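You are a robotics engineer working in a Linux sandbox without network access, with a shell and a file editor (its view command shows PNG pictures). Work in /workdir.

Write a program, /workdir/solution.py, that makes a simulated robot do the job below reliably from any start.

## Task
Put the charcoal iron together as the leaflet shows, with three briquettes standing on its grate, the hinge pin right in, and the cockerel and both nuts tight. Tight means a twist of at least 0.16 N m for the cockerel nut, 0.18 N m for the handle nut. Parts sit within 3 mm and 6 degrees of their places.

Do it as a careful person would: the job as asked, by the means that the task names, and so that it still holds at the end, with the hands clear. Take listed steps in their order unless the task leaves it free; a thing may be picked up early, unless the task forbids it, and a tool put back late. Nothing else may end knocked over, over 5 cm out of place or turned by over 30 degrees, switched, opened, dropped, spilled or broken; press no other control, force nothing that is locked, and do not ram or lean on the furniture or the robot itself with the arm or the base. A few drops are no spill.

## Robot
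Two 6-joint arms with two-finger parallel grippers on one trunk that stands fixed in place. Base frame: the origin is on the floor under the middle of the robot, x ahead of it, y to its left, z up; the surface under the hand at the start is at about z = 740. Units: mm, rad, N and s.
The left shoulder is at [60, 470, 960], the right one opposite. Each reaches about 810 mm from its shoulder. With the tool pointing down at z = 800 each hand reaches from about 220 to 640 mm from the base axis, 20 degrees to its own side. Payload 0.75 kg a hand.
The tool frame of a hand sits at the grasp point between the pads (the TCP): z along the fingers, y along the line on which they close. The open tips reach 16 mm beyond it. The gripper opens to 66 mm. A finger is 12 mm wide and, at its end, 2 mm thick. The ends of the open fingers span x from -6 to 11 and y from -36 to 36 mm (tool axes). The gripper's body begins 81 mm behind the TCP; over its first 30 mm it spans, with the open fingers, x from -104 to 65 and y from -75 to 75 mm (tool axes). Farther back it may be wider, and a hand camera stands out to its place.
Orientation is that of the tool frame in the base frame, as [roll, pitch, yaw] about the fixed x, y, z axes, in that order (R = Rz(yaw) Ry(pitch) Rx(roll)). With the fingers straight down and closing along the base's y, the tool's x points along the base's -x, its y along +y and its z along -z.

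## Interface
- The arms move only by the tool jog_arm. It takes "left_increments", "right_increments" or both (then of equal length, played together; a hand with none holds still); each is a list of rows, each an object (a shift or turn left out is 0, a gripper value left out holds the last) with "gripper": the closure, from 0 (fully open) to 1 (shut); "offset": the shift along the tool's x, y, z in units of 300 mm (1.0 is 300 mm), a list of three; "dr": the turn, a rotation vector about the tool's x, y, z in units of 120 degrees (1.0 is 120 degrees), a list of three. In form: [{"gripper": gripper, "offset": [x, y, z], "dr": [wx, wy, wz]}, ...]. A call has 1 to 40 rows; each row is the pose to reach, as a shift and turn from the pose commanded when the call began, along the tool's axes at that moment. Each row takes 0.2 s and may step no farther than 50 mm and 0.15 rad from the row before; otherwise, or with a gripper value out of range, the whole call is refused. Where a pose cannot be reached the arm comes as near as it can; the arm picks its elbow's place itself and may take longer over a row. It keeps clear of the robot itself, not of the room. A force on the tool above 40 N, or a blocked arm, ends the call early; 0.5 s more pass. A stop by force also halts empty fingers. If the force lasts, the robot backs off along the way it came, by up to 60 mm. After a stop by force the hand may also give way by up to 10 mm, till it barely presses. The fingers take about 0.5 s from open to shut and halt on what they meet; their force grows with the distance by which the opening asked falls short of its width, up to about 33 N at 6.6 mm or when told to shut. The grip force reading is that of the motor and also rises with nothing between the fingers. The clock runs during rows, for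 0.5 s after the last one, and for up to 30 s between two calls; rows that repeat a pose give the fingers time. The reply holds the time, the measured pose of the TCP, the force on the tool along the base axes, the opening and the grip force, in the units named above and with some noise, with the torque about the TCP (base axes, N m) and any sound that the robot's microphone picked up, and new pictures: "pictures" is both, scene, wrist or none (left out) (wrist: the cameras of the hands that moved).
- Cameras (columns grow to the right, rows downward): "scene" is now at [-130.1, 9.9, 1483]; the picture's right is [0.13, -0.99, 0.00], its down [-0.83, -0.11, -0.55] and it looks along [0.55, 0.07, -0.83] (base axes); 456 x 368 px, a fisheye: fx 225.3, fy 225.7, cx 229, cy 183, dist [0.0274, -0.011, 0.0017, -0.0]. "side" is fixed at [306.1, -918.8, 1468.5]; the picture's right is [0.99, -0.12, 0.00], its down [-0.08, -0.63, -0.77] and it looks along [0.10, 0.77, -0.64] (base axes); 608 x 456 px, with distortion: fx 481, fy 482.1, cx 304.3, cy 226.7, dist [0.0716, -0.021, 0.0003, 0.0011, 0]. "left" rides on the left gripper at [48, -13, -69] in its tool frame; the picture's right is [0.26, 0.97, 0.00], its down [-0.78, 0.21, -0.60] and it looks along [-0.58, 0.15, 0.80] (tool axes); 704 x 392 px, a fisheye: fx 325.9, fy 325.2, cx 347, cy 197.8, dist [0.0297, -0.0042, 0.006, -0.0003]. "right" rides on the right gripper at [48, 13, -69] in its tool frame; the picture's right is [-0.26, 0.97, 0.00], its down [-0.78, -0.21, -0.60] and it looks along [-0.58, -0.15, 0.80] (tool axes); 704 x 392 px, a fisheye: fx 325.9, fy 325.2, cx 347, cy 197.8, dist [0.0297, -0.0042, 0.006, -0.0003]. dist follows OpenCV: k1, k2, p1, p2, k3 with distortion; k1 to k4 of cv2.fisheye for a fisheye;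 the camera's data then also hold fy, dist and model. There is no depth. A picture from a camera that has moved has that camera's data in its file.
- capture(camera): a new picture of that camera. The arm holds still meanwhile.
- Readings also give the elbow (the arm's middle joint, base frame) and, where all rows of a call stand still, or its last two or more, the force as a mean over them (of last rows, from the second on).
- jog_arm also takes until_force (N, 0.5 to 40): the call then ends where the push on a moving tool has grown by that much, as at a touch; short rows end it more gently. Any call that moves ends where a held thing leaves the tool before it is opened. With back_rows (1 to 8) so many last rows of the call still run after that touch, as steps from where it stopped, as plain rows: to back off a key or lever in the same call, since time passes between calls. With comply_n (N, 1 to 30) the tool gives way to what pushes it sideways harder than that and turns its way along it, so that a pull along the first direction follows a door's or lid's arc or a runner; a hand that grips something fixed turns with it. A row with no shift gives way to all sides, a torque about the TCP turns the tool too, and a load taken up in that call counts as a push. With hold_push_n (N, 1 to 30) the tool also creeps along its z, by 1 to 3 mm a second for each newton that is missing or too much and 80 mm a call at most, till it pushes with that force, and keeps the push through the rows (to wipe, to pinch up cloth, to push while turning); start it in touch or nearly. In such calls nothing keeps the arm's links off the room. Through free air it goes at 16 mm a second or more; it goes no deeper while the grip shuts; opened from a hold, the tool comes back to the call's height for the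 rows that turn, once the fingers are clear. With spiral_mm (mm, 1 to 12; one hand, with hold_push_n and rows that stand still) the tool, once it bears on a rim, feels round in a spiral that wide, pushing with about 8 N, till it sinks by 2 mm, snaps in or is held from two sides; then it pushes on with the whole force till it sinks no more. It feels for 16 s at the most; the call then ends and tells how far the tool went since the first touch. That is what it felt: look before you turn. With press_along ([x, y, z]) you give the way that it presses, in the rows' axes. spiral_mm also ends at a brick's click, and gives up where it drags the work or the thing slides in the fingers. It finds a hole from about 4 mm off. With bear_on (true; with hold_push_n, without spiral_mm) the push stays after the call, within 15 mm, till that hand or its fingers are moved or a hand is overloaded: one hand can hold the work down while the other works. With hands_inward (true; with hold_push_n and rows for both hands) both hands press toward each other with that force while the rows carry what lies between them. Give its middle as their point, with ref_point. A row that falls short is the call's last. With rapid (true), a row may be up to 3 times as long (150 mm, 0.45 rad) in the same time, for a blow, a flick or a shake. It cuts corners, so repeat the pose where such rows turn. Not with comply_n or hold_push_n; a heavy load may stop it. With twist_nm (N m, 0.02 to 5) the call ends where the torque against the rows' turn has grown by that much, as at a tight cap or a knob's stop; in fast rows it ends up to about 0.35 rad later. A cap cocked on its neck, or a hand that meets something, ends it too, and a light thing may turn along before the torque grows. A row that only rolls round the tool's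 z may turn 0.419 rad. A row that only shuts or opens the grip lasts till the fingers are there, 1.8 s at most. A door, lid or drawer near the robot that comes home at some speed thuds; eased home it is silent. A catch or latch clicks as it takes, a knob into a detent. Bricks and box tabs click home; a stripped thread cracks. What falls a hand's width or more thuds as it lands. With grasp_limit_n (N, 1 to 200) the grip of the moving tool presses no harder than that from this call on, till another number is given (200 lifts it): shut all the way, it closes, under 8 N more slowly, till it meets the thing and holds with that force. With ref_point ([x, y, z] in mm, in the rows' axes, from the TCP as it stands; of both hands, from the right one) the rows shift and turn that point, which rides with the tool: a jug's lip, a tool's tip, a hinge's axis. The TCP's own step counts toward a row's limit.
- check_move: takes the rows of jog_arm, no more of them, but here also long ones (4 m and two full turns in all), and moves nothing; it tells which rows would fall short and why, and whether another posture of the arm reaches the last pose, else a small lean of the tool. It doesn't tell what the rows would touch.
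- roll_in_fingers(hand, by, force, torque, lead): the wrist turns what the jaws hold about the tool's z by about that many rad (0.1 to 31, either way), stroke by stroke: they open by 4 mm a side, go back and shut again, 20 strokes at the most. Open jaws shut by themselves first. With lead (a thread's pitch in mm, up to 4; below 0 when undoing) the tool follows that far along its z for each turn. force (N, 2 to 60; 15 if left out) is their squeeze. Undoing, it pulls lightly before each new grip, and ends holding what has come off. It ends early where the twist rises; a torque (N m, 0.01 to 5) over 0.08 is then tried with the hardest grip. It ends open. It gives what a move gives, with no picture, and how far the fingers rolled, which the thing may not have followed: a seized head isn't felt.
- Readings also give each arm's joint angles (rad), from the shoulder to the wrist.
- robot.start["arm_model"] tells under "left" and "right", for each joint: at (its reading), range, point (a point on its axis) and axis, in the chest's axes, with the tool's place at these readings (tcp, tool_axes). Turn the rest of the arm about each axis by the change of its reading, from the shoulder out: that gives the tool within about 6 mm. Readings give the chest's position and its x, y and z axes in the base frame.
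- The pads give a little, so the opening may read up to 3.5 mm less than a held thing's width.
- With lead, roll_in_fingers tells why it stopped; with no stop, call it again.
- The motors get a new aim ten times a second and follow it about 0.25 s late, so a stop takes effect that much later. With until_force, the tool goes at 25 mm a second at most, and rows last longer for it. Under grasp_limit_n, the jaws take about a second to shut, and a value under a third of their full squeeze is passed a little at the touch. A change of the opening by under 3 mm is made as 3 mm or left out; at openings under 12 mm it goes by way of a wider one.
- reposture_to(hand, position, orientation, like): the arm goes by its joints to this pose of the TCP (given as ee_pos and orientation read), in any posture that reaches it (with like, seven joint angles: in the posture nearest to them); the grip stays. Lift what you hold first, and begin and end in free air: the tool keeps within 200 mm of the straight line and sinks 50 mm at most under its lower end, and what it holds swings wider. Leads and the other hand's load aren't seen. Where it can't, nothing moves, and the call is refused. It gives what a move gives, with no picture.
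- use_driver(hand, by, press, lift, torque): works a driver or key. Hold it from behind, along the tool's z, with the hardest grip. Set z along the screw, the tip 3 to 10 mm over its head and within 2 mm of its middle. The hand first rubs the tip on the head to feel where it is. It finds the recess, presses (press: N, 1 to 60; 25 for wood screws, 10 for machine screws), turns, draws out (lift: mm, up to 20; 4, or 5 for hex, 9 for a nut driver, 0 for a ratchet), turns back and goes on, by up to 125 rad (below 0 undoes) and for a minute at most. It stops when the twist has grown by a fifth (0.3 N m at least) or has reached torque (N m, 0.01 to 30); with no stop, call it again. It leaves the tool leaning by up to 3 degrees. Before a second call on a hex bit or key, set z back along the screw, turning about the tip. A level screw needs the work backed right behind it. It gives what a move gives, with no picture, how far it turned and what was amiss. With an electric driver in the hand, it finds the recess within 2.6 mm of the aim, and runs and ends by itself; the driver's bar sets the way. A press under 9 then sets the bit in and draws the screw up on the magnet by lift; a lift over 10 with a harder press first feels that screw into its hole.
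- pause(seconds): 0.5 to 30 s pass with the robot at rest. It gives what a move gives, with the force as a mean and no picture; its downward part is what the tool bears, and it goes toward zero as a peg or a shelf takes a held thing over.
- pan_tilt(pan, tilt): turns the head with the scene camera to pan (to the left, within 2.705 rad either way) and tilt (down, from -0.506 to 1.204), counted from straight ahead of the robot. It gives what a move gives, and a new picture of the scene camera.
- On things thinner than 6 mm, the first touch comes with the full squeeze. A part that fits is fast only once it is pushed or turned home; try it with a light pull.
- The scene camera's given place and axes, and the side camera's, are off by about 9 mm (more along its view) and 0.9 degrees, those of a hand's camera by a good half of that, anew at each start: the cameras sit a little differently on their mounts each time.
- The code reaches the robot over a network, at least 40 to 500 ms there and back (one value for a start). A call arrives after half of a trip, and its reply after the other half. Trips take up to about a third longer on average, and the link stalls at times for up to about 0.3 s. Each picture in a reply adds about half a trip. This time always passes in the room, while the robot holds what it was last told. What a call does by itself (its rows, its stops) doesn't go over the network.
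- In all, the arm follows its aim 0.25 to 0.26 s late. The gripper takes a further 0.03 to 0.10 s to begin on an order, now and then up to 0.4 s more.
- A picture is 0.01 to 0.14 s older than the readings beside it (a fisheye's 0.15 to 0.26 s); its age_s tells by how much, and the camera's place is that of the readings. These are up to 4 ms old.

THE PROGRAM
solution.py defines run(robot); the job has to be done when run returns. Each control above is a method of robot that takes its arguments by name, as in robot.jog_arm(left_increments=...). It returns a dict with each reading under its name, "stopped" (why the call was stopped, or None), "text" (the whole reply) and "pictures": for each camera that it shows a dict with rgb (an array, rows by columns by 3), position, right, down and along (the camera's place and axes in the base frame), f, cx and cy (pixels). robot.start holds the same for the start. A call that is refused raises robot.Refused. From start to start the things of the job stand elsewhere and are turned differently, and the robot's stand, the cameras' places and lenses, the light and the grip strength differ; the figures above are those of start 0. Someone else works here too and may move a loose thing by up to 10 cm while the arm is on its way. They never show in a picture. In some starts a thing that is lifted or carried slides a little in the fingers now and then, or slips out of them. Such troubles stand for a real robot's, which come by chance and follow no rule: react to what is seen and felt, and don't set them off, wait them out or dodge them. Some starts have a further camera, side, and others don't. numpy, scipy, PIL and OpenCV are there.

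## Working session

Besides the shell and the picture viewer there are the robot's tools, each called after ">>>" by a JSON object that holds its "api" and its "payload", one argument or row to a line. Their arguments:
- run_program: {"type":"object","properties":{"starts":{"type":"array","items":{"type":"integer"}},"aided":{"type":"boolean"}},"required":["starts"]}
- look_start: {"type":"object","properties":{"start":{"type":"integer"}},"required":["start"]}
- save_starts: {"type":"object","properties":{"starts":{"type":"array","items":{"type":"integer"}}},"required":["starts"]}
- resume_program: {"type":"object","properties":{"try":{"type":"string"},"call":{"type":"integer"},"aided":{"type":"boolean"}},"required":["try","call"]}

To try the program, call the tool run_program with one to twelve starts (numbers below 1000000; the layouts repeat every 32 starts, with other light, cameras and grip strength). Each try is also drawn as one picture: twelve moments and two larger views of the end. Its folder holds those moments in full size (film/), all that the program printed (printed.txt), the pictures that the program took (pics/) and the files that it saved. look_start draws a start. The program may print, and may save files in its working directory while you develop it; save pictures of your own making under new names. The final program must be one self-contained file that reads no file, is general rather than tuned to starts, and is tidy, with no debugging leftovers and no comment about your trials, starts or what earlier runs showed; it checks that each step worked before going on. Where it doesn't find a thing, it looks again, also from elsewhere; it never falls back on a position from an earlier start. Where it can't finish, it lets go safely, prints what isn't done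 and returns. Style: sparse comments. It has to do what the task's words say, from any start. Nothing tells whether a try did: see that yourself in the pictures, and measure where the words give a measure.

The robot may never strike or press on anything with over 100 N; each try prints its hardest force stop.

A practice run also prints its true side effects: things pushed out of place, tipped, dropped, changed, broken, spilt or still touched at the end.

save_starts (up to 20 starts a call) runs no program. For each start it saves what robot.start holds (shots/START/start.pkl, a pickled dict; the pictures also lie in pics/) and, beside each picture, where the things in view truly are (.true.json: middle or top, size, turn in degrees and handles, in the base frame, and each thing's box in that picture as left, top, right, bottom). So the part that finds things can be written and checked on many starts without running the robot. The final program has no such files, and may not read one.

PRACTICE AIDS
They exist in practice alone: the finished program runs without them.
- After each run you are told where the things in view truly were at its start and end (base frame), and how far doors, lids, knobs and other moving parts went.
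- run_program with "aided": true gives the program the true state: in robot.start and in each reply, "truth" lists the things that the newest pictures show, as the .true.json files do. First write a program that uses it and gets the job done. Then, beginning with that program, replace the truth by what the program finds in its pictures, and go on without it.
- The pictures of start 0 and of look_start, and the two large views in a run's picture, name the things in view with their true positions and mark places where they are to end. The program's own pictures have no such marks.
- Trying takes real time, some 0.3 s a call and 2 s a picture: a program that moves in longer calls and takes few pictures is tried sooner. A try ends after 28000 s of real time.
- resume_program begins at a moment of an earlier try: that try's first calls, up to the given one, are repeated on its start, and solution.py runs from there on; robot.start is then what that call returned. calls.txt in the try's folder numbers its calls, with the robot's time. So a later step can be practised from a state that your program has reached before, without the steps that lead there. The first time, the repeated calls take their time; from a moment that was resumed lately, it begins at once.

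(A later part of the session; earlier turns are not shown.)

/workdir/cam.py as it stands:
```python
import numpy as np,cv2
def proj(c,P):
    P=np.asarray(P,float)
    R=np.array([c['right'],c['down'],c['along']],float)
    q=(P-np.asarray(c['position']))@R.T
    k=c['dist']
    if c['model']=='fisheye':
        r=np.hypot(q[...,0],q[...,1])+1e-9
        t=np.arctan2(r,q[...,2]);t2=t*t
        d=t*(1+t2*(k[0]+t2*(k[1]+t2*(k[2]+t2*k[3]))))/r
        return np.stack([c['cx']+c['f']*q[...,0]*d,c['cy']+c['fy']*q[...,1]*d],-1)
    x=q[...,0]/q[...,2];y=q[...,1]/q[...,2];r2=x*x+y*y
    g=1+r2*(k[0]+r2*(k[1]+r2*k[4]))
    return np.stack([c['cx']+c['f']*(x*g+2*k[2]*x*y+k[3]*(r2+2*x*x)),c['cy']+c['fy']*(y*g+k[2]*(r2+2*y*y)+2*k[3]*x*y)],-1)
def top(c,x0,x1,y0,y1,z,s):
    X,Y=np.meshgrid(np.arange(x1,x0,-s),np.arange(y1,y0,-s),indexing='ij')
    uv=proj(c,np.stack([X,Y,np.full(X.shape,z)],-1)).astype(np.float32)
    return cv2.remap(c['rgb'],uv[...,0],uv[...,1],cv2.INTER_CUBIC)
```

>>> {"api": "run_program", "payload": {
  "starts": [1],
  "aided": true
}}

```text
start 1: the program ran to its end; ended at 18 s after 16 calls; force stops 0; side effects: none; picture: runs/004_start1/film.png
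truly, at the start (base frame, mm): charcoal iron body middle [499.0, 74.0, 787.0], turned 87.0 degrees; air shutter middle [546.0, -100.0, 746.0], turned -170.0 degrees; fire grate middle [478.0, 315.0, 768.0], turned -79.0 degrees; charcoal briquette middle [708.0, 392.0, 762.0], turned 78.0 degrees; charcoal briquette middle [611.0, 335.0, 762.0], turned -27.0 degrees; charcoal briquette middle [629.0, 267.0, 762.0], turned -24.0 degrees; iron lid middle [337.0, 234.0, 792.0], turned -89.0 degrees; hinge pin middle [445.0, -376.0, 756.0], turned -88.0 degrees; heat shield middle [563.0, -293.0, 759.0], turned -101.0 degrees; wooden handle middle [337.0, -48.0, 752.0], turned -140.0 degrees; short sleeve middle [488.0, -102.0, 750.0], turned 144.0 degrees; long sleeve middle [281.0, -149.0, 759.0], turned 130.0 degrees; short sleeve middle [287.0, -404.0, 750.0], turned 143.0 degrees; long sleeve middle [379.0, -246.0, 767.0], turned -101.0 degrees; cockerel nut middle [289.0, -256.0, 749.0], turned 35.0 degrees; handle nut middle [407.0, -484.0, 747.0], turned 113.0 degrees
truly, at the end (base frame, mm): charcoal iron body middle [499.0, 74.0, 787.0], turned 87.0 degrees; air shutter middle [546.0, -100.0, 746.0], turned -170.0 degrees; fire grate middle [478.0, 315.0, 768.0], turned -79.0 degrees; charcoal briquette middle [708.0, 392.0, 762.0], turned 78.0 degrees; charcoal briquette middle [611.0, 335.0, 762.0], turned -27.0 degrees; charcoal briquette middle [629.0, 267.0, 762.0], turned -24.0 degrees; iron lid middle [337.0, 234.0, 792.0], turned -89.0 degrees; hinge pin middle [445.0, -376.0, 756.0], turned -88.0 degrees; heat shield middle [563.0, -293.0, 759.0], turned -101.0 degrees; wooden handle middle [337.0, -48.0, 752.0], turned -140.0 degrees; short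 sleeve middle [488.0, -102.0, 750.0], turned 144.0 degrees; long sleeve middle [281.0, -149.0, 759.0], turned 130.0 degrees; short sleeve middle [287.0, -404.0, 750.0], turned 143.0 degrees; long sleeve middle [379.0, -246.0, 767.0], turned -101.0 degrees; cockerel nut middle [289.0, -256.0, 749.0], turned 35.0 degrees; handle nut middle [407.0, -484.0, 747.0], turned 113.0 degrees
a left t 1.8 err [-4.7  1.2 -1.8] [-0.5  0.7  0.5] F [-6.6, 2.9, -0.7] None
time: 1.8
left_ee_pos: [515.3, 221.2, 948.2]
left_orientation: [-3.131, 0.339, 2.979]
left_wrist_force: [-6.6, 2.9, -0.7]
left_ft_torque: [0.02, 0.11, 0.06]
left_finger_gap: 66.1
left_gripper_force: 0.1
left_joint angles: [0.545, 0.38, 0.0, 1.457, -0.138, 0.988, 0.436]
left_elbow: [202.8, 383.8, 1215.9]
right_ee_pos: [329.2, -125.7, 1017.8]
right_orientation: [-3.129, -0.01, -3.14]
right_wrist_force: [-1.8, -1.6, -2.4]
right_ft_torque: [0.07, -0.13, -0.02]
right_finger_gap: 66.1
right_gripper_force: 0.1
right_joint angles: [0.906, 0.281, 0.0, 1.337, 0.002, 1.539, 0.904]
right_elbow: [147.1, -359.0, 1232.1]
left joints allow a turn about the tool's z of: [3.491, -2.618]
chest position: [0.1, -0.1, 960.0]
chest axes: [[1.0, 0.0, 0.0], [0.0, 1.0, 0.0], [0.0, 0.0, 1.0]]
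head pan, tilt: [-0.086, 1.189]
taken
 left t 3.7 err [-1.3 -1.3 -2.1] [-0.2  0.4 -0.4] F [-12.7, 7.0, -1.0] None
 left t 5.2 err [  9.3  58.2 -21.3] [ 0.8  2.  -0.3] F [4.2, -3.1, -4.2] None
 left t 6.8 err [11.5 59.1 -8.1] [-0.4  0.5  0.2] F [4.8, -1.5, -2.5] None
 left t 8.3 err [ 6.5 55.9 -2.8] [-0.3  0.5 -0.2] F [-11.6, 8.2, -0.2] None
 left t 11.0 err [16.  57.  -3.9] [-0.6  0.4 -0.1] F [7.5, -3.1, 0.8] None
 right t 13.7 err [-23.6  -3.9   9.6] [ 0.2  2.8 -1. ] F [1.8, 1.0, 0.8] None
 right t 15.0 err [-25.5  -3.   33.8] [ 0.9 -0.9 -0.4] F [-3.2, -2.3, 1.3] None
 right t 18.0 err [-26.   -3.9  22.5] [ 0.8 -0.7 -0.8] F [6.2, 3.0, 1.4] None
```

```bash
cd /workdir; ls runs/004_start1 runs/004_start1/pics; cat runs/004_start1/calls.txt | cut -c1-200; python3 - <<'E'
import pickle
L=pickle.load(open('runs/004_start1/log.pkl','rb'))
for l in L:
    print([x for x in l['text'].split('\n') if not x.startswith(('left_','right_','chest','head','time'))], [k for k in l if not k.startswith(('left_','right_','chest','head','time'))])
print(L[3]['truth'].keys() if isinstance(L[3]['truth'],dict) else L[3]['truth'][:2])
E
```

```text
runs/004_start1:
calls.txt
film
film.png
log.pkl
pics
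printed.txt
solution.py

runs/004_start1/pics:
000_left.json
000_left.png
000_right.json
000_right.png
000_scene.json
000_scene.png
000_side.json
000_side.png
002_left.json
002_left.png
004_left.json
004_left.png
007_left.json
007_left.png
009_left.json
009_left.png
011_left.json
011_left.png
015_right.json
015_right.png
017_right.json
017_right.png
1 1.8 s jog_arm
2 2.0 s capture
3 3.7 s jog_arm
4 3.9 s capture
5 5.2 s jog_arm
6 5.4 s capture
7 6.8 s jog_arm
8 7.0 s capture
9 8.3 s jog_arm
10 8.5 s capture
11 11.0 s jog_arm
12 13.7 s jog_arm
13 13.9 s capture
14 15.0 s jog_arm
15 15.2 s capture
16 18.0 s jog_arm
["left joints allow a turn about the tool's z of: [3.491, -2.618]"] ['stopped', 'text', "left joints allow a turn about the tool's z of", 'truth', 'pictures', 'tag', 'cmd']
['taken'] ['stopped', 'text', 'taken', 'truth', 'pictures', 'tag', 'cmd']
["left joints allow a turn about the tool's z of: [3.665, -2.443]"] ['stopped', 'text', "left joints allow a turn about the tool's z of", 'truth', 'pictures', 'tag', 'cmd']
['taken'] ['stopped', 'text', 'taken', 'truth', 'pictures', 'tag', 'cmd']
['left hand out of reach, approached as far as the arm can: row 2 (row 2: joint 2 at its end (1 is at the shoulder); short by 28.0 mm and 0.0 rad)', "left joints allow a turn about the tool's z of: [3.665, -2.443]"] ['stopped', 'text', 'left hand out of reach, approached as far as the arm can', "left joints allow a turn about the tool's z of", 'truth', 'pictures', 'tag', 'cmd']
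['taken'] ['stopped', 'text', 'taken', 'truth', 'pictures', 'tag', 'cmd']
["left joints allow a turn about the tool's z of: [3.491, -2.443]"] ['stopped', 'text', "left joints allow a turn about the tool's z of", 'truth', 'pictures', 'tag', 'cmd']
['taken'] ['stopped', 'text', 'taken', 'truth', 'pictures', 'tag', 'cmd']
["left joints allow a turn about the tool's z of: [3.665, -2.269]"] ['stopped', 'text', "left joints allow a turn about the tool's z of", 'truth', 'pictures', 'tag', 'cmd']
['taken'] ['stopped', 'text', 'taken', 'truth', 'pictures', 'tag', 'cmd']
["left joints allow a turn about the tool's z of: [3.316, -2.618]"] ['stopped', 'text', "left joints allow a turn about the tool's z of", 'truth', 'pictures', 'tag', 'cmd']
['right hand out of reach, approached as far as the arm can: row 9 (row 9: the arm is stretched; short by 26.0 mm and 0.052 rad)', "right joints allow a turn about the tool's z of: [2.443, -3.491]"] ['stopped', 'text', 'right hand out of reach, approached as far as the arm can', "right joints allow a turn about the tool's z of", 'truth', 'pictures', 'tag', 'cmd']
['taken'] ['stopped', 'text', 'taken', 'truth', 'pictures', 'tag', 'cmd']
['right hand out of reach, approached as far as the arm can: row 2 (row 2: joint 2 at its end (1 is at the shoulder); short by 23.0 mm and 0.052 rad)', "right joints allow a turn about the tool's z of: [2.443, -3.491]"] ['stopped', 'text', 'right hand out of reach, approached as far as the arm can', "right joints allow a turn about the tool's z of", 'truth', 'pictures', 'tag', 'cmd']
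['taken'] ['stopped', 'text', 'taken', 'truth', 'pictures', 'tag', 'cmd']
["right joints allow a turn about the tool's z of: [2.443, -3.491]"] ['stopped', 'text', "right joints allow a turn about the tool's z of", 'truth', 'pictures', 'tag', 'cmd']
[{'name': 'charcoal iron body', 'centre': [499.0, 74.0, 787.0], 'size': [242.0, 108.0, 95.0], 'yaw': 87.0, 'tilt': 0, 'foot_top_z': [740.0, 835.0]}, {'name': 'air shutter', 'centre': [546.0, -100.0, 746.0], 'size': [12.0, 42.0, 46.0], 'yaw': -170.0, 'tilt': 90, 'foot_top_z': [740.0, 752.0]}]
```

```bash
cd /workdir; python3 - <<'E'
import cv2,numpy as np
f=['004_left','007_left','009_left','011_left','015_right','017_right']
ims=[cv2.resize(cv2.imread(f'runs/004_start1/pics/{x}.png')[::-1,::-1],None,fx=1.35,fy=1.35,interpolation=cv2.INTER_CUBIC) for x in f]
cv2.imwrite('v/a.png',np.vstack([np.hstack(ims[i*2:i*2+2]) for i in range(3)]))
E
```

```text
(no output)
```

View /workdir/v/a.png

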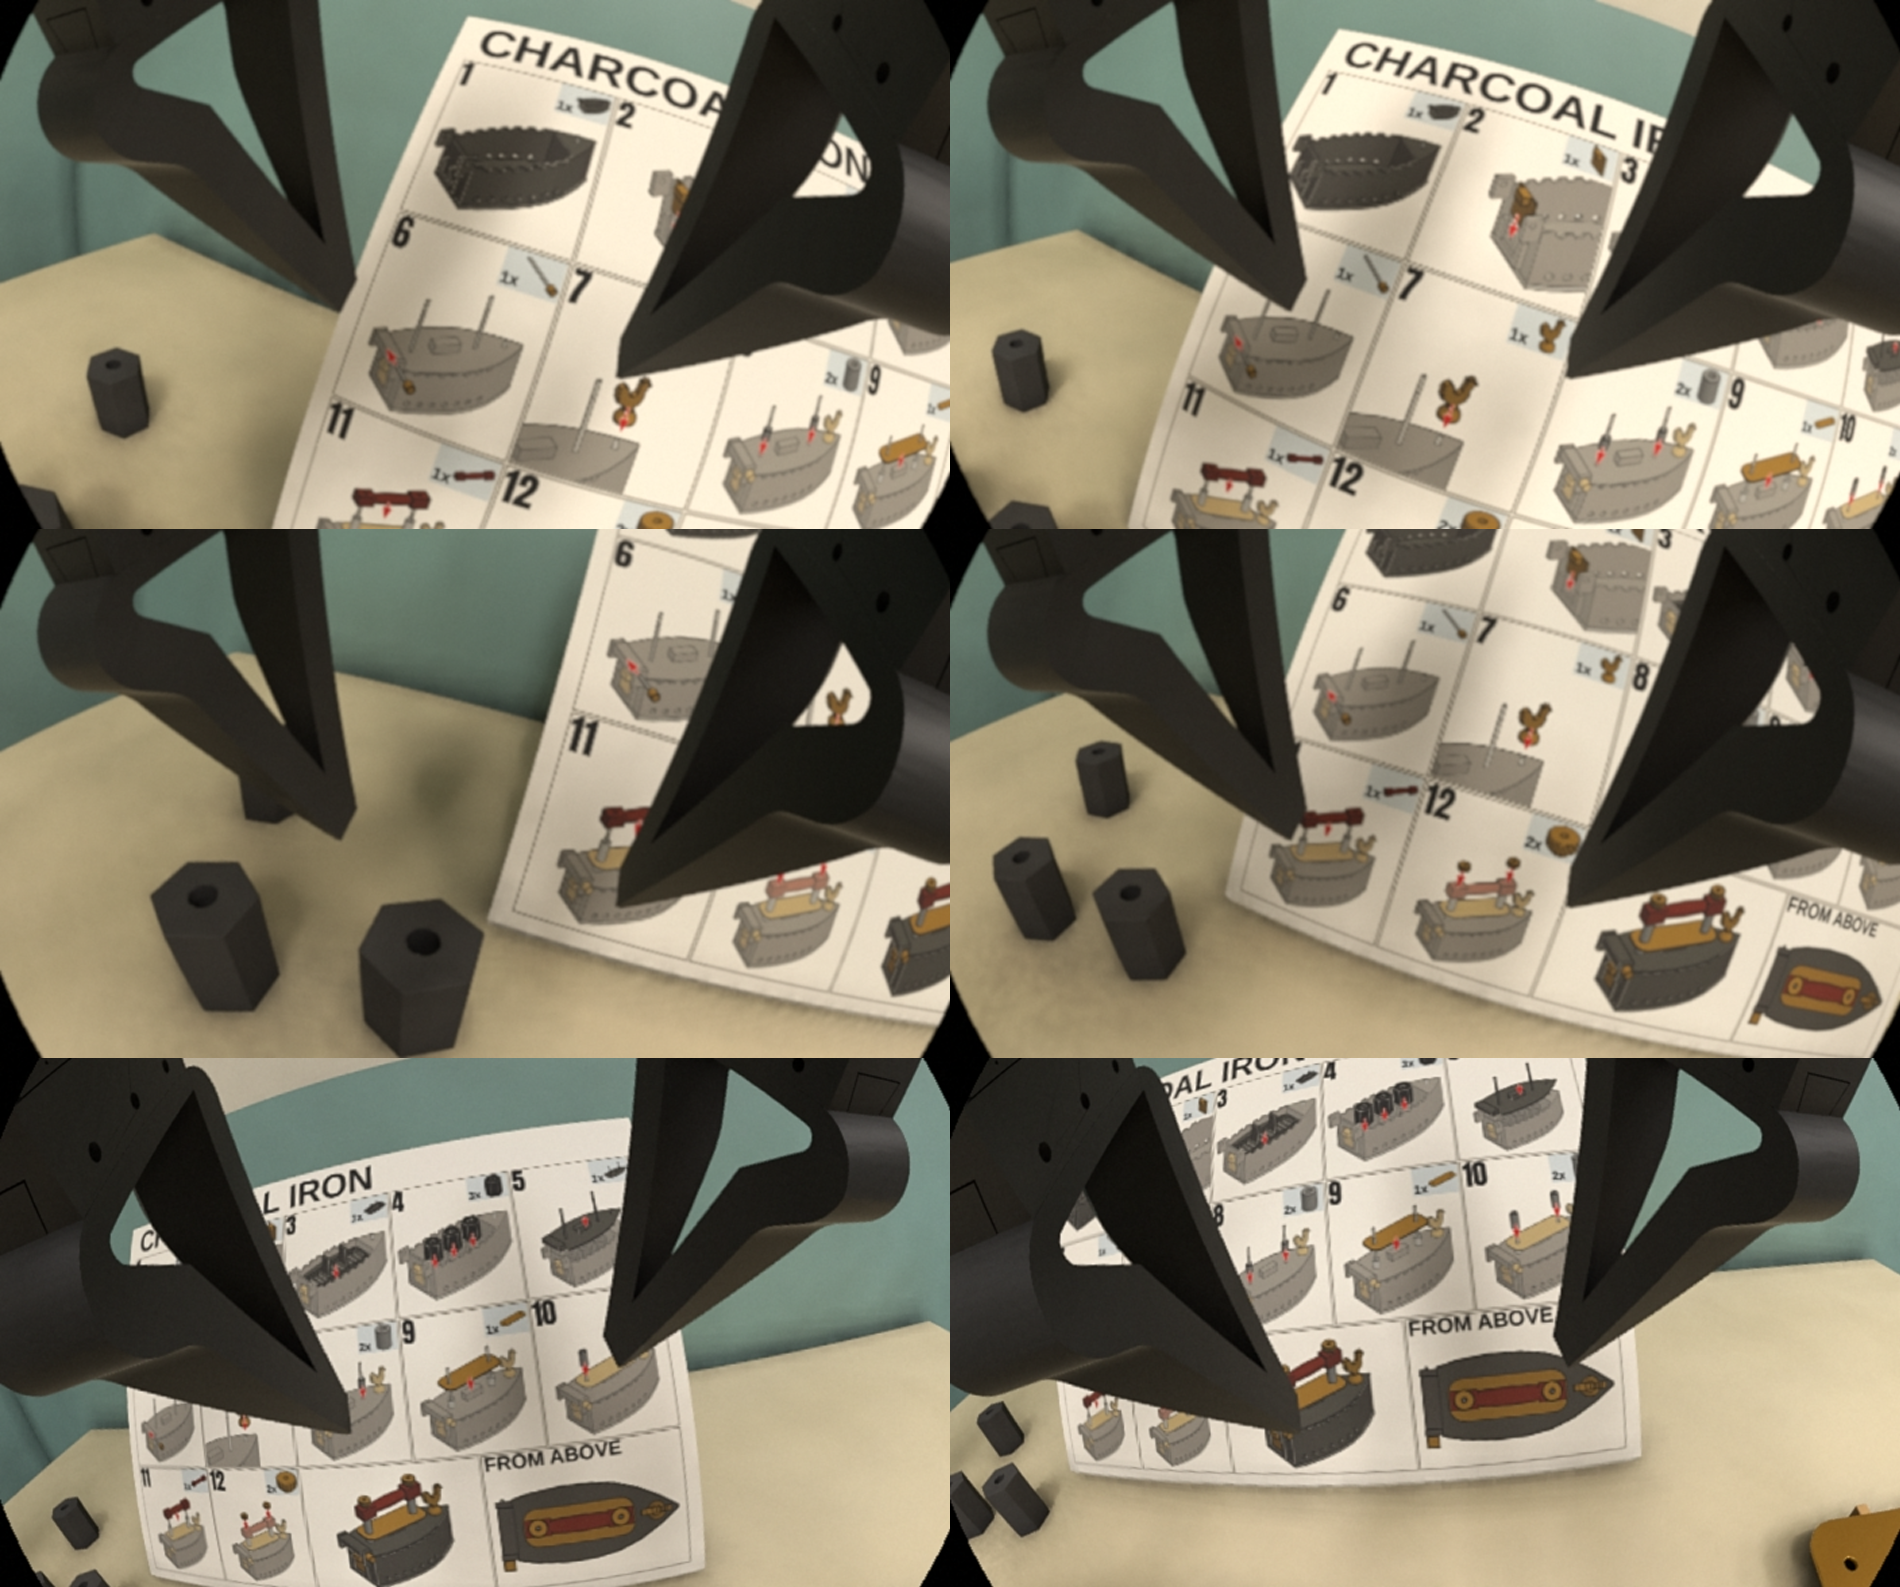

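```bash
cd /workdir
cat > boxfit.py <<'E'
import json,pickle,numpy as np,itertools
from scipy.optimize import least_squares
from scipy.spatial.transform import Rotation as Rot
from cam import proj
def corners(t):
    c=np.array(list(itertools.product([-.5,.5],repeat=3)))*t['size']
    return c@Rot.from_euler('z',t['yaw'],degrees=True).as_matrix().T+t['centre']
def fit(c,things):
    th=[t for t in things if 'box' in t and t['tilt']==0]
    R0=np.array([c['right'],c['down'],c['along']])
    def f(x):
        R=R0@Rot.from_rotvec(x[3:]/100).as_matrix().T
        cc=dict(c,position=c['position']+x[:3],right=R[0],down=R[1],along=R[2])
        o=[]
        for t in th:
            uv=proj(cc,corners(t));o+=list(np.r_[uv.min(0),uv.max(0)]-t['box'])
        return np.r_[o,x*.003]
    r=least_squares(f,np.zeros(6),loss='soft_l1')
    return r.x[:3],r.x[3:]/100,np.sqrt(np.mean(r.fun**2)),len(th)
if __name__=='__main__':
  for s in range(10):
    d=pickle.load(open(f'shots/{s}/start.pkl','rb'))
    for n in ['left','right','scene']:
        dp,w,e,k=fit(d['pictures'][n],json.load(open(f'shots/{s}/pics/000_{n}.true.json'))['things'])
        print(s,n,k,dp.round(1),np.degrees(w).round(1),round(e,2))
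E
python3 boxfit.py; python3 - <<'E'
import pickle,numpy as np
T=pickle.load(open('/workdir/truth0.pkl','rb'))
for n in sorted({t['name'] for t in T[0]}):
    a=np.array([t['centre'] for s in range(32) for t in T[s] if t['name']==n])
    dl=np.hypot(a[:,0]-60,a[:,1]-470);dr=np.hypot(a[:,0]-60,a[:,1]+470)
    m=np.sort(np.minimum(dl,dr)).round()
    print(n,m[:2],np.median(m),m[-8:],'R',np.sort(dr)[-4:].round())
E
```

```text
0 left 10 [ 44.3 -24.1  30.3] [ 5.   4.8 -2.1] 25.28
0 right 12 [ 17.8 -15.9   6. ] [1.1 1.3 2.3] 6.45
0 scene 8 [ 67.2 -21.9  94.2] [ 2.8  6.3 -0.8] 2.34
1 left 11 [ 11.3 -20.2  35.2] [-0.9  4.2  3.7] 15.84
1 right 10 [ -6.2 -19.3  18.6] [5.6 1.4 5.4] 12.14
1 scene 6 [34.8 -4.7 67.1] [0.8 2.8 0.4] 2.8
2 left 10 [18.6 -0.6 32.6] [ 2.6  5.4 -1.9] 16.42
2 right 7 [  1.6 -28.6  24.6] [ 4.7  2.1 -2.7] 13.43
2 scene 6 [210.8 -20.5 149.7] [ 1.  13.8 -0.7] 2.21
3 left 10 [20.9 -1.5 15.2] [1.5 4.9 0.6] 18.86
3 right 11 [64.1 -1.  49.4] [-1.9  8.8 -2.4] 13.21
3 scene 8 [ 12.7 -15.4  73.1] [ 0.   2.6 -0.2] 3.2
4 left 10 [ 57.5 -21.2  60.3] [ 5.2  7.6 -2.1] 8.99
4 right 11 [ 23.7 -21.7  19.5] [ 3.8  5.1 -0.6] 14.84
4 scene 8 [24.8 -9.2 44.3] [0.7 4.3 1.1] 1.98
5 left 10 [ 64.8 -23.9  69.1] [ 4.5 13.1 -0.2] 12.8
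5 right 11 [ 16.9 -19.6  30.3] [ 3.1  7.7 -1. ] 14.08
5 scene 7 [ 60.7 -42.8  89.9] [ 2.4  6.9 -0.3] 2.57
6 left 9 [ 3.2 -0.4 16.2] [-1.   3.7  0.2] 14.29
6 right 4 [  -8.2 -125.5 -168.1] [17.6  0.4 -1.6] 6.26
6 scene 6 [ 65.9 -22.2  94.2] [0.7 6.1 0.2] 2.65
7 left 11 [ 12.7 -16.3  10.3] [2.9 1.8 0.1] 15.3
7 right 11 [  5.1 -19.6   5.6] [ 2.5  1.4 -2.4] 15.52
7 scene 7 [259.2  13.9 198.8] [-1.2 18.5 -0.3] 2.17
8 left 11 [ 56.7 -21.   37.6] [3.1 8.9 1.3] 10.55
8 right 7 [31.4 -3.2 13.1] [ 3.1  5.8 -5.6] 15.37
8 scene 8 [ 4.6 13.2 40. ] [ 0.5  1.1 -0.5] 2.87
9 left 11 [-2.5 -0.1  9.9] [ 2.8 -2.8 -4.3] 14.78
9 right 10 [ 19.  -14.5  22.5] [ 2.9  3.1 -1.4] 19.21
9 scene 8 [ 87.9 -24.   88.6] [ 1.   6.8 -1. ] 2.23
air shutter [338. 388.] 535.0 [625. 643. 645. 667. 667. 670. 679. 723.] R [667. 670. 679. 723.]
charcoal briquette [383. 408.] 606.0 [684. 685. 689. 689. 690. 692. 694. 695.] R [1141. 1152. 1153. 1159.]
charcoal iron body [407. 498.] 629.5 [657. 664. 669. 673. 677. 679. 684. 694.] R [739. 749. 776. 780.]
cockerel nut [228. 241.] 328.5 [352. 360. 369. 373. 382. 391. 461. 472.] R [382. 391. 461. 472.]
fire grate [388. 396.] 470.5 [491. 491. 493. 500. 504. 504. 514. 521.] R [ 992. 1011. 1021. 1037.]
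handle nut [236. 347.] 464.5 [528. 535. 548. 559. 562. 567. 581. 626.] R [562. 567. 581. 626.]
heat shield [450. 463.] 556.5 [600. 608. 610. 620. 627. 636. 681. 698.] R [627. 636. 681. 698.]
hinge pin [279. 325.] 390.0 [423. 426. 433. 441. 443. 446. 447. 456.] R [443. 446. 447. 456.]
iron lid [233. 257.] 339.5 [363. 364. 369. 377. 379. 382. 391. 412.] R [910. 916. 947. 981.]
long sleeve [236. 244.] 450.0 [619. 628. 647. 658. 664. 672. 680. 737.] R [664. 672. 680. 737.]
short sleeve [225. 229.] 451.0 [585. 591. 601. 602. 624. 681. 693. 699.] R [639. 681. 693. 699.]
wooden handle [348. 407.] 492.0 [534. 535. 542. 546. 565. 565. 665. 685.] R [709. 771. 774. 805.]
```

```bash
cd /workdir; cat > kin.py <<'E'
import numpy as np
from scipy.spatial.transform import Rotation as Rot
def rv(v): return Rot.from_rotvec(v).as_matrix()
def lg(R): return Rot.from_matrix(R).as_rotvec()
def Rx(a): c,s=np.cos(a),np.sin(a); return np.array([[1,0,0],[0,c,-s],[0,s,c]])
def Ry(a): c,s=np.cos(a),np.sin(a); return np.array([[c,0,s],[0,1,0],[-s,0,c]])
def Rz(a): c,s=np.cos(a),np.sin(a); return np.array([[c,-s,0],[s,c,0],[0,0,1]])
def tool(yaw,lean=0,roll=0):
    return Rz(np.radians(yaw))@Ry(-np.radians(lean))@Rx(np.radians(roll))@np.diag([-1.,1,-1])
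RT=np.array([[0,0,1.],[0,1,0],[-1,0,0]])
LO=np.array([-3.054,-1.815,.035,-3.054,-1.8326,-3.054]);HI=np.array([3.054,1.2217,3.1067,3.054,2.199,3.054])
L1=np.hypot(300,59.55);A1=np.arctan2(59.55,300);L2=300.;L3=199.8
def sgn(h): return 1 if h=='right' else -1
def fk(h,q,frames=False):
    s=sgn(h);p0=np.array([60,-470.*s,960]);R0=Rz(s*q[0])
    p1=p0+R0@Ry(q[1]+A1)@[0,0,L1];R2=R0@Ry(q[1]+q[2]-np.pi/2)
    p2=p1+R2[:,0]*L2;R3=R2@Rx(s*q[3]);R4=R3@Ry(q[4]);p=p2+R4[:,0]*L3
    R=R4@Rx(s*q[5])@RT
    if frames: return p,R,np.array([p0,p0,p1,p2,p2,p2]),np.array([[0,0,s],R0[:,1],R0[:,1],s*R2[:,0],R3[:,1],s*R4[:,0]])
    return p,R
def jac(h,q):
    p,R,P,A=fk(h,q,True);return np.vstack([np.cross(A,p-P).T,A.T])
def ik(h,p,R,flip=False):
    s=sgn(h);w=np.asarray(p)-R[:,2]*L3-[60,-470*s,960]
    az=np.arctan2(w[1],w[0]);r=np.hypot(w[0],w[1]);d=np.hypot(r,w[2])
    if d>=L1+L2-.5 or d<20: return None
    up=np.arctan2(r,w[2])-np.arccos((L1*L1+d*d-L2*L2)/(2*L1*d))
    pitch=np.arctan2(L1*np.cos(up)-w[2],r-L1*np.sin(up))
    M=(Rz(az)@Ry(pitch)).T@R@RT.T
    k=-1 if flip else 1
    q4=k*np.arccos(np.clip(M[0,0],-1,1));q3=np.arctan2(k*M[1,0],-k*M[2,0]);q5=np.arctan2(k*M[0,1],k*M[0,2])
    return np.array([s*az,up-A1,pitch+np.pi/2-up+A1,s*q3,q4,s*q5])
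def margin(q): return -1 if q is None else min((q-LO).min(),(HI-q).min())
E
python3 - <<'E'
import pickle,numpy as np
from kin import *
L=pickle.load(open('runs/004_start1/log.pkl','rb'))
for l in L[::2]:
  for h in ['left','right']:
    q=np.array(l[h+'_joint angles'])[[0,1,3,4,5,6]]
    R=Rot.from_euler('xyz',l[h+'_orientation']).as_matrix()
    p,Q=fk(h,q);print(h,(p-l[h+'_ee_pos']).round(1),lg(Q@R.T).round(4),(ik(h,l[h+'_ee_pos'],R)-q).round(4))
for l in L:
  for h,c in l['pictures'].items():
    R=Rot.from_euler('xyz',l[h+'_orientation']).as_matrix()
    print(h,(R.T@(c['position']-l[h+'_ee_pos'])).round(2),(np.array([c['right'],c['down'],c['along']])@R).round(3).tolist())
for s in range(4):
  d=pickle.load(open(f'shots/{s}/start.pkl','rb'))
  for h in ['left','right']:
    c=d['pictures'][h];R=Rot.from_euler('xyz',d[h+'_orientation']).as_matrix()
    print(h,(R.T@(c['position']-d[h+'_ee_pos'])).round(2),(np.array([c['right'],c['down'],c['along']])@R).round(3).tolist(),c['f'],c['fy'],c['cx'],c['cy'],c['dist'])
E
```

```text
left [ 0.1 -0.4  1. ] [ 0.0007 -0.0013 -0.0021] [-0.001   0.0005  0.0026  0.0009 -0.0022  0.0012]
right [ 0.1 -0.1 -0. ] [0.0017 0.0011 0.0002] [ 0.0012  0.0007 -0.001  -0.0019  0.001   0.0015]
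left [-0.1 -0.1 -0.2] [-0.0006  0.0005 -0.0006] [ 0.      0.0002 -0.0008 -0.001   0.0006  0.0006]
right [0.2 0.2 0.5] [ 0.0033 -0.0001  0.0003] [ 0.001   0.0009  0.0004 -0.0019  0.0014  0.0013]
left [-0. -0.  0.] [0.0015 0.0013 0.0002] [-0.0002 -0.016   0.0326 -0.0014 -0.0176  0.006 ]
right [ 0.2  0.3 -0.5] [0.0017 0.0011 0.0002] [ 0.0008 -0.0009 -0.0003 -0.0019  0.0019  0.0011]
left [ 0.2  0.1 -0.2] [ 0.0005 -0.0006  0.0004] [ 0.     -0.0007  0.0005  0.0011  0.0003 -0.0008]
right [-0.  -0.1 -0.6] [-0.0019  0.0023  0.0003] [ 0.0004 -0.0018  0.0006 -0.0007 -0.0017  0.0007]
left [ 0.1 -0.2 -0.4] [-0.0008  0.0004 -0.0012] [ 0.0002 -0.0009  0.0005 -0.0013  0.0009  0.0014]
right [-0.1 -0.1 -0.6] [-0.0019  0.0023  0.0003] [ 0.0002 -0.0016  0.0003 -0.0007 -0.0016  0.0005]
left [-0.4 -0.2  0. ] [ 0.0003 -0.0003 -0.0011] [-0.0012  0.0011 -0.0014  0.0004  0.0004 -0.0002]
right [0.  0.2 0. ] [-0.0003  0.0011  0.0003] [ 0.     -0.0013  0.002  -0.0007 -0.0015  0.0003]Traceback (most recent call last):
  File "<stdin>", line 6, in <module>
KeyError: 'left_joint angles'
```

```bash
cd /workdir; python3 - <<'E'
import pickle,numpy as np
from kin import *
L=pickle.load(open('runs/004_start1/log.pkl','rb'))
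st={}
for l in L:
  st.update(l)
  for h,c in l['pictures'].items():
    R=Rot.from_euler('xyz',st[h+'_orientation']).as_matrix()
    print(h,(R.T@(c['position']-st[h+'_ee_pos'])).round(2),(np.array([c['right'],c['down'],c['along']])@R).round(3).tolist())
for s in range(3):
  d=pickle.load(open(f'shots/{s}/start.pkl','rb'))
  for h in ['left','right']:
    c=d['pictures'][h];R=Rot.from_euler('xyz',d[h+'_orientation']).as_matrix()
    print(h,(R.T@(c['position']-d[h+'_ee_pos'])).round(2),(np.array([c['right'],c['down'],c['along']])@R).round(3).tolist(),c['f'],c['fy'],c['cx'],c['cy'],c['dist'])
import cv2
ims=[]
for s in range(8):
  d=pickle.load(open(f'shots/{s}/start.pkl','rb'))
  ims.append(d['pictures']['right']['rgb'][...,::-1])
cv2.imwrite('v/a.png',np.vstack([np.hstack(ims[i*2:i*2+2]) for i in range(4)]))
E
```

```text
left [ 47.06 -12.67 -68.63] [[0.254, 0.967, 0.0], [-0.775, 0.204, -0.599], [-0.579, 0.152, 0.801]]
left [ 47.55 -12.89 -68.11] [[0.256, 0.967, 0.002], [-0.774, 0.206, -0.599], [-0.579, 0.152, 0.801]]
left [ 49.76 -12.63 -65.55] [[0.256, 0.967, -0.004], [-0.778, 0.204, -0.594], [-0.573, 0.156, 0.804]]
left [ 47.14 -12.78 -73.98] [[0.256, 0.967, 0.002], [-0.773, 0.205, -0.6], [-0.581, 0.152, 0.8]]
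left [ 47.24 -12.16 -68.22] [[0.256, 0.967, 0.0], [-0.774, 0.205, -0.598], [-0.579, 0.153, 0.801]]
right [ 48.53  11.94 -68.52] [[-0.255, 0.967, -0.0], [-0.775, -0.205, -0.597], [-0.578, -0.152, 0.802]]
right [ 47.99  12.55 -69.53] [[-0.257, 0.967, 0.001], [-0.774, -0.205, -0.598], [-0.578, -0.155, 0.801]]
left [ 48.14 -12.84 -68.8 ] [[0.257, 0.966, -0.001], [-0.776, 0.205, -0.597], [-0.576, 0.154, 0.802]] 325.9 325.2 347.0 197.8 [ 0.0297 -0.0042  0.006  -0.0003]
right [ 47.8   13.4  -69.29] [[-0.255, 0.967, -0.001], [-0.776, -0.206, -0.597], [-0.577, -0.152, 0.802]] 325.9 325.2 347.0 197.8 [ 0.0297 -0.0042  0.006  -0.0003]
left [ 47.   -12.81 -68.65] [[0.255, 0.967, 0.0], [-0.775, 0.204, -0.598], [-0.578, 0.152, 0.802]] 325.9 325.2 347.0 197.8 [ 0.0297 -0.0042  0.006  -0.0003]
right [ 47.97  12.21 -69.18] [[-0.256, 0.967, -0.001], [-0.775, -0.206, -0.598], [-0.578, -0.153, 0.802]] 325.9 325.2 347.0 197.8 [ 0.0297 -0.0042  0.006  -0.0003]
left [ 47.77 -12.17 -68.72] [[0.256, 0.967, 0.0], [-0.775, 0.205, -0.598], [-0.578, 0.153, 0.802]] 325.9 325.2 347.0 197.8 [ 0.0297 -0.0042  0.006  -0.0003]
right [ 47.2   12.2  -69.32] [[-0.256, 0.967, -0.001], [-0.776, -0.206, -0.596], [-0.576, -0.152, 0.803]] 325.9 325.2 347.0 197.8 [ 0.0297 -0.0042  0.006  -0.0003]
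```

View /workdir/v/a.png

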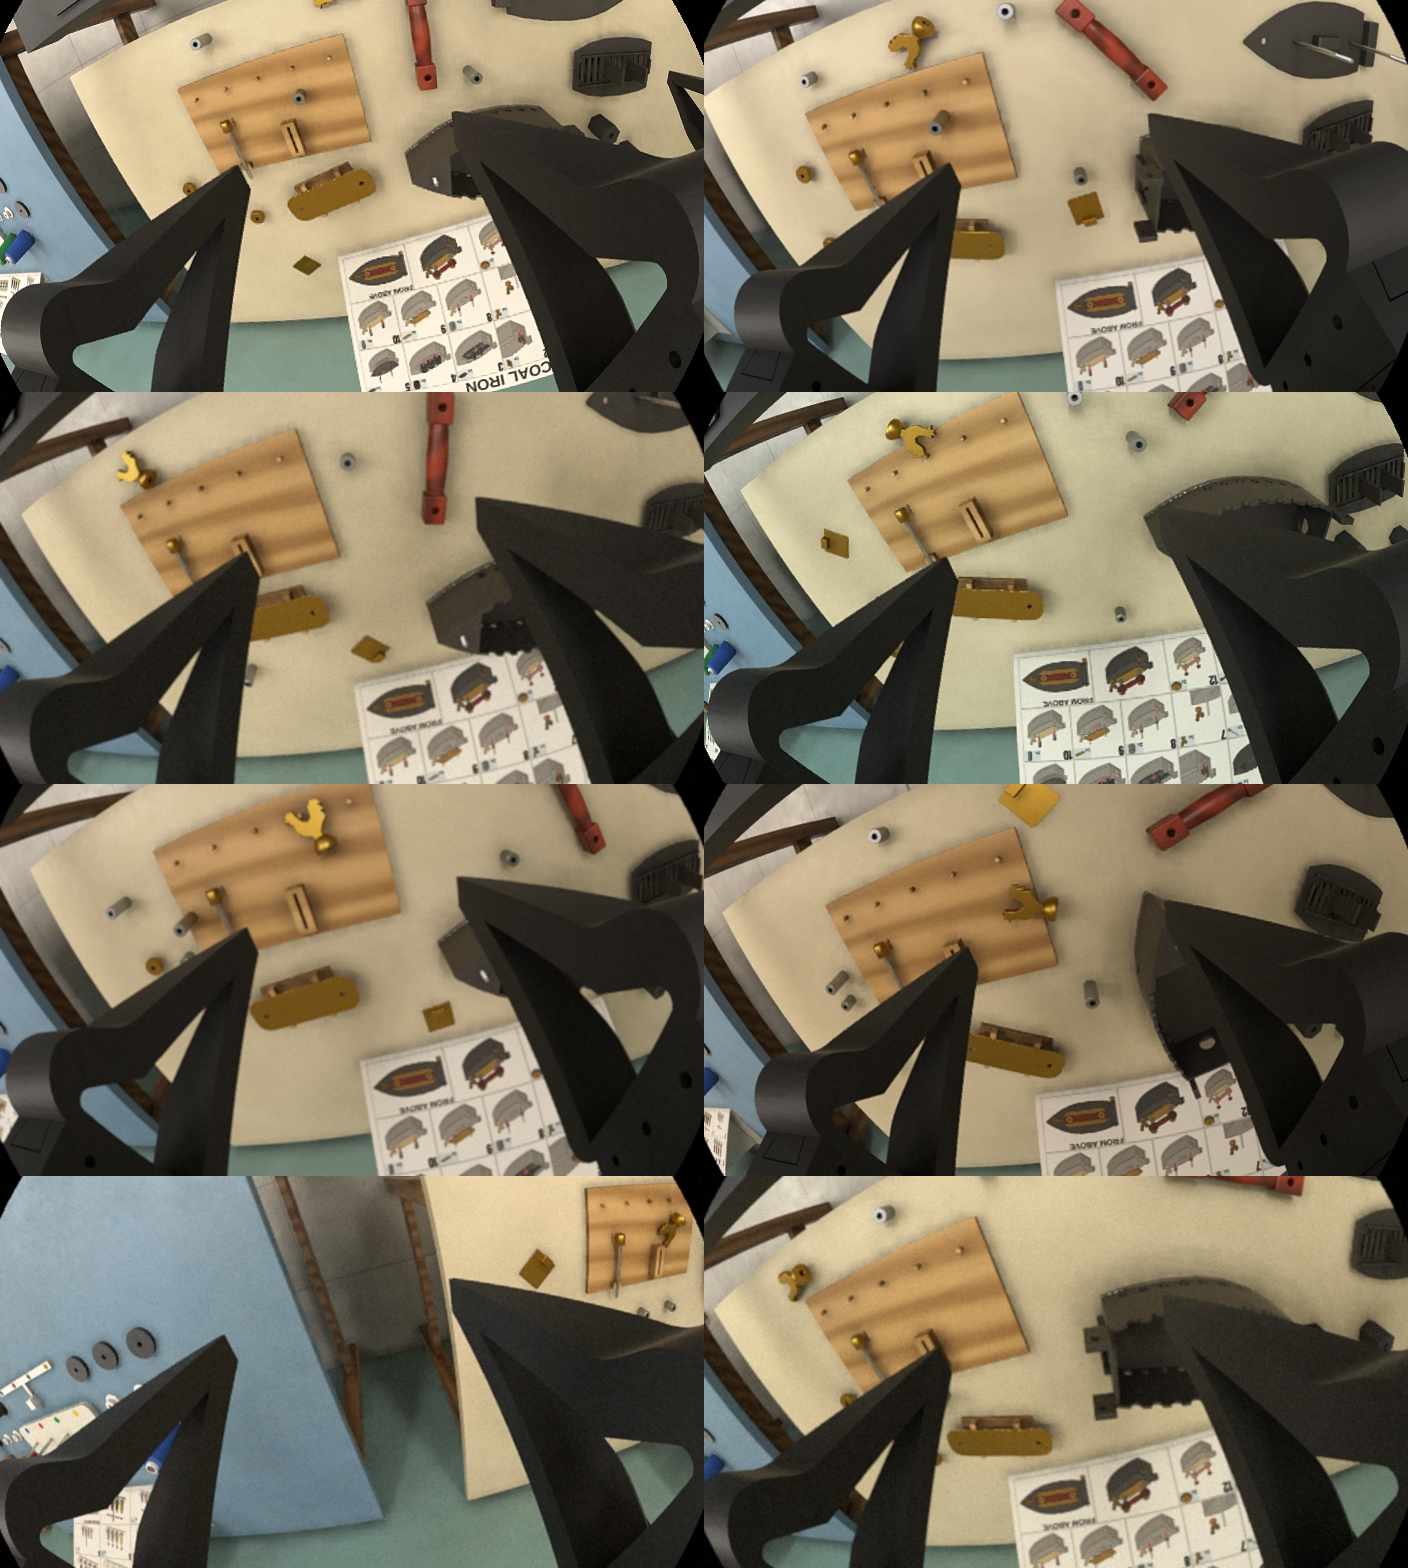

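```bash
cd /workdir; cat > ex0.py <<'E'
import pickle, time
CAM={'right':(np.array([47.8,12.7,-69.]),np.array([[-.256,.967,0],[-.775,-.205,-.598],[-.578,-.153,.802]])),
     'left':(np.array([47.8,-12.7,-69.]),np.array([[.256,.967,0],[-.775,.205,-.598],[-.578,.153,.802]]))}
class B:
    def __init__(s,robot):
        s.r=robot;s.st=dict(robot.start);s.log=[];s.cmd={h:s.pose(h) for h in('left','right')};s.quiet=False
        s.log.append(dict(robot.start,tag='start',cmd=dict(s.cmd)))
    def pose(s,h): return np.array(s.st[h+'_ee_pos']),Rot.from_euler('xyz',s.st[h+'_orientation']).as_matrix()
    def take(s,r,tag=''):
        s.st.update(r); s.log.append(dict(s.st,tag=tag,cmd=dict(s.cmd)))
        for x in r['text'].split('\n'):
            if not x.startswith(('left_','right_','chest','head','time','taken','left joints','right joints')): print('   !!',x)
        return r
    def rows(s,h,poses,g=None,tag='',**kw):
        p0,R0=s.cmd[h]
        rows=[dict(offset=list(R0.T@(p-p0)/300),dr=list(lg(R0.T@R)/np.radians(120))) for p,R in poses]
        if g is not None:
            for r in rows:r['gripper']=g
        s.cmd[h]=p,R=poses[-1]
        r=s.take(s.r.jog_arm(**{h+'_increments':rows},**kw),tag)
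        q,Q=s.pose(h)
        if not s.quiet: print(tag,h,'t',r['time'],'at',q,'err',(q-p).round(1),np.degrees(lg(Q@R.T)).round(1),'F',r[h+'_wrist_force'],'gap',r[h+'_finger_gap'],r['stopped'])
        return r
    def go(s,h,p,R=None,g=None,step=40,tag='',hold=0,**kw):
        p0,R0=s.cmd[h]; R=R0 if R is None else R; p=np.array(p,float)
        w=lg(R0.T@R)
        n=int(max(1,np.ceil(np.linalg.norm(p-p0)/step),np.ceil(np.linalg.norm(w)/.14)))
        return s.rows(h,[(p0+(p-p0)*k/n,R0@rv(w*k/n)) for k in range(1,n+1)]+[(p,R)]*hold,g,tag,**kw)
    def goq(s,h,q,g=None,tag='',hold=2,**kw):
        q0=ik(h,*s.cmd[h]);n=1
        while True:
            P=[fk(h,q0+(q-q0)*k/n) for k in range(n+1)]
            if all(np.linalg.norm(a[0]-b[0])<45 and np.linalg.norm(lg(a[1].T@b[1]))<.14 for a,b in zip(P,P[1:])):break
            n+=1
        P=P[1:]+[P[-1]]*hold
        for i in range(0,len(P),18): r=s.rows(h,P[i:i+18],g,tag,**kw)
        return r
    def cap(s,c,tag=''):
        return s.take(s.r.capture(camera=c),tag)
    def view(s,h,t,az,el,dist,zmin=0,tag='',ahead=12):
        # camera at azimuth az / elevation el from the target
        t=np.array(t,float);d=np.array([np.cos(np.radians(el))*np.cos(np.radians(az)),np.cos(np.radians(el))*np.sin(np.radians(az)),np.sin(np.radians(el))])
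        c=t+d*dist;cp,cR=CAM[h];u=cR[2]*np.cos(np.radians(ahead))-cR[1]*np.sin(np.radians(ahead))
        R0=Rot.align_vectors([-d],[u])[0].as_matrix();best=None
        for a in np.radians(np.arange(0,360,10)):
            R=rv(d*a)@R0;p=c-R@cp;q=ik(h,p,R)
            pts=p+np.array([[0,36,16],[0,-36,16],[-104,75,-81],[-104,-75,-81],[65,75,-81],[65,-75,-81]])@R.T
            if margin(q)<.08 or pts[:2,2].min()<zmin or pts[2:,2].min()<870 or q[4]<.2: continue
            sc=R[2,2]+.05*abs(q[5])+.1*abs(q[3])
            if best is None or sc<best[0]:best=sc,q,p,R
        if best is None: print('no view',tag);return
        q0=ik(h,*s.cmd[h]);p,R=s.cmd[h]
        low=min(fk(h,q0+(best[1]-q0)*k/10)[0][2] for k in range(11))
        if np.linalg.norm(best[2]-p)>60 or low<zmin:
            for pp,RR in((p,R),best[2:]):
                for back in (0,30,60,100):
                    q=ik(h,pp+[0,0,max(0,910-pp[2])]-RR[:,2]*[back,back,0],RR)
                    if margin(q)>.02: s.goq(h,q,hold=0);break
        s.goq(h,best[1],tag=tag,hold=3);s.cap(h,tag)
    def save(s): pickle.dump(s.log,open('log.pkl','wb'))
def things(robot,n): return [np.array(t['centre']) for t in robot.start['truth'] if t['name']==n]
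E
cat kin.py ex0.py > solution.py; cat >> solution.py <<'E'
def run(robot):
    b=B(robot);b.quiet=True
    h='right';q0=ik(h,[400,-150,900],tool(0,0));b.goq(h,q0,hold=5)
    for j in range(6):
        for a in list(np.arange(1,7))+list(np.arange(5,-7,-1))+list(np.arange(-5,1)):
            q=q0.copy();q[j]+=np.radians(.4*a);b.goq(h,q,hold=0,tag=f'j{j}')
    for k in range(3): b.take(robot.pause(seconds=1),'pause')
    b.save()
E
```

```text
(no output)
```

>>> {"api": "run_program", "payload": {
  "starts": [1,3]
}}

```text
start 1: the program ran to its end; ended at 135 s after 148 calls; force stops 0; side effects: none; picture: runs/005_start1/film.png
truly, at the start (base frame, mm): charcoal iron body middle [499.0, 74.0, 787.0], turned 87.0 degrees; air shutter middle [546.0, -100.0, 746.0], turned -170.0 degrees; fire grate middle [478.0, 315.0, 768.0], turned -79.0 degrees; charcoal briquette middle [708.0, 392.0, 762.0], turned 78.0 degrees; charcoal briquette middle [611.0, 335.0, 762.0], turned -27.0 degrees; charcoal briquette middle [629.0, 267.0, 762.0], turned -24.0 degrees; iron lid middle [337.0, 234.0, 792.0], turned -89.0 degrees; hinge pin middle [445.0, -376.0, 756.0], turned -88.0 degrees; heat shield middle [563.0, -293.0, 759.0], turned -101.0 degrees; wooden handle middle [337.0, -48.0, 752.0], turned -140.0 degrees; short sleeve middle [488.0, -102.0, 750.0], turned 144.0 degrees; long sleeve middle [281.0, -149.0, 759.0], turned 130.0 degrees; short sleeve middle [287.0, -404.0, 750.0], turned 143.0 degrees; long sleeve middle [379.0, -246.0, 767.0], turned -101.0 degrees; cockerel nut middle [289.0, -256.0, 749.0], turned 35.0 degrees; handle nut middle [407.0, -484.0, 747.0], turned 113.0 degrees
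truly, at the end (base frame, mm): charcoal iron body middle [499.0, 74.0, 787.0], turned 87.0 degrees; air shutter middle [546.0, -100.0, 746.0], turned -170.0 degrees; fire grate middle [478.0, 315.0, 768.0], turned -79.0 degrees; charcoal briquette middle [708.0, 392.0, 762.0], turned 78.0 degrees; charcoal briquette middle [611.0, 335.0, 762.0], turned -27.0 degrees; charcoal briquette middle [629.0, 267.0, 762.0], turned -24.0 degrees; iron lid middle [337.0, 234.0, 792.0], turned -89.0 degrees; hinge pin middle [445.0, -376.0, 756.0], turned -88.0 degrees; heat shield middle [563.0, -293.0, 759.0], turned -101.0 degrees; wooden handle middle [337.0, -48.0, 752.0], turned -140.0 degrees; short sleeve middle [488.0, -102.0, 750.0], turned 144.0 degrees; long sleeve middle [281.0, -149.0, 759.0], turned 130.0 degrees; short sleeve middle [287.0, -404.0, 750.0], turned 143.0 degrees; long sleeve middle [379.0, -246.0, 767.0], turned -101.0 degrees; cockerel nut middle [289.0, -256.0, 749.0], turned 35.0 degrees; handle nut middle [407.0, -484.0, 747.0], turned 113.0 degrees

start 3: the program ran to its end; ended at 154 s after 148 calls; force stops 0; side effects: none; picture: runs/005_start3/film.png
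truly, at the start (base frame, mm): charcoal iron body middle [507.0, 108.0, 787.0], turned -100.0 degrees; air shutter middle [397.0, -450.0, 746.0], turned 53.0 degrees; fire grate middle [485.0, 343.0, 768.0], turned -81.0 degrees; charcoal briquette middle [554.0, 530.0, 762.0], turned -149.0 degrees; charcoal briquette middle [600.0, 455.0, 762.0], turned 72.0 degrees; charcoal briquette middle [586.0, 313.0, 762.0], turned 23.0 degrees; iron lid middle [319.0, 356.0, 792.0], turned -96.0 degrees; hinge pin middle [435.0, -299.0, 756.0], turned -86.0 degrees; heat shield middle [558.0, -241.0, 759.0], turned -107.0 degrees; wooden handle middle [318.0, 101.0, 752.0], turned 129.0 degrees; short sleeve middle [630.0, -66.0, 750.0], turned 56.0 degrees; long sleeve middle [323.0, -58.0, 759.0], turned -31.0 degrees; short sleeve middle [515.0, -438.0, 750.0], turned -128.0 degrees; long sleeve middle [384.0, -7.0, 759.0], turned 173.0 degrees; cockerel nut middle [304.0, -244.0, 752.0], turned 138.0 degrees; handle nut middle [537.0, -357.0, 747.0], turned 173.0 degrees
truly, at the end (base frame, mm): charcoal iron body middle [507.0, 108.0, 787.0], turned -100.0 degrees; air shutter middle [397.0, -450.0, 746.0], turned 53.0 degrees; fire grate middle [485.0, 343.0, 768.0], turned -81.0 degrees; charcoal briquette middle [554.0, 530.0, 762.0], turned -149.0 degrees; charcoal briquette middle [600.0, 455.0, 762.0], turned 72.0 degrees; charcoal briquette middle [586.0, 313.0, 762.0], turned 23.0 degrees; iron lid middle [319.0, 356.0, 792.0], turned -96.0 degrees; hinge pin middle [435.0, -299.0, 756.0], turned -86.0 degrees; heat shield middle [558.0, -241.0, 759.0], turned -107.0 degrees; wooden handle middle [318.0, 101.0, 752.0], turned 129.0 degrees; short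 sleeve middle [630.0, -66.0, 750.0], turned 56.0 degrees; long sleeve middle [323.0, -58.0, 759.0], turned -31.0 degrees; short sleeve middle [515.0, -438.0, 750.0], turned -128.0 degrees; long sleeve middle [384.0, -7.0, 759.0], turned 173.0 degrees; cockerel nut middle [304.0, -244.0, 752.0], turned 138.0 degrees; handle nut middle [537.0, -357.0, 747.0], turned 173.0 degrees
```

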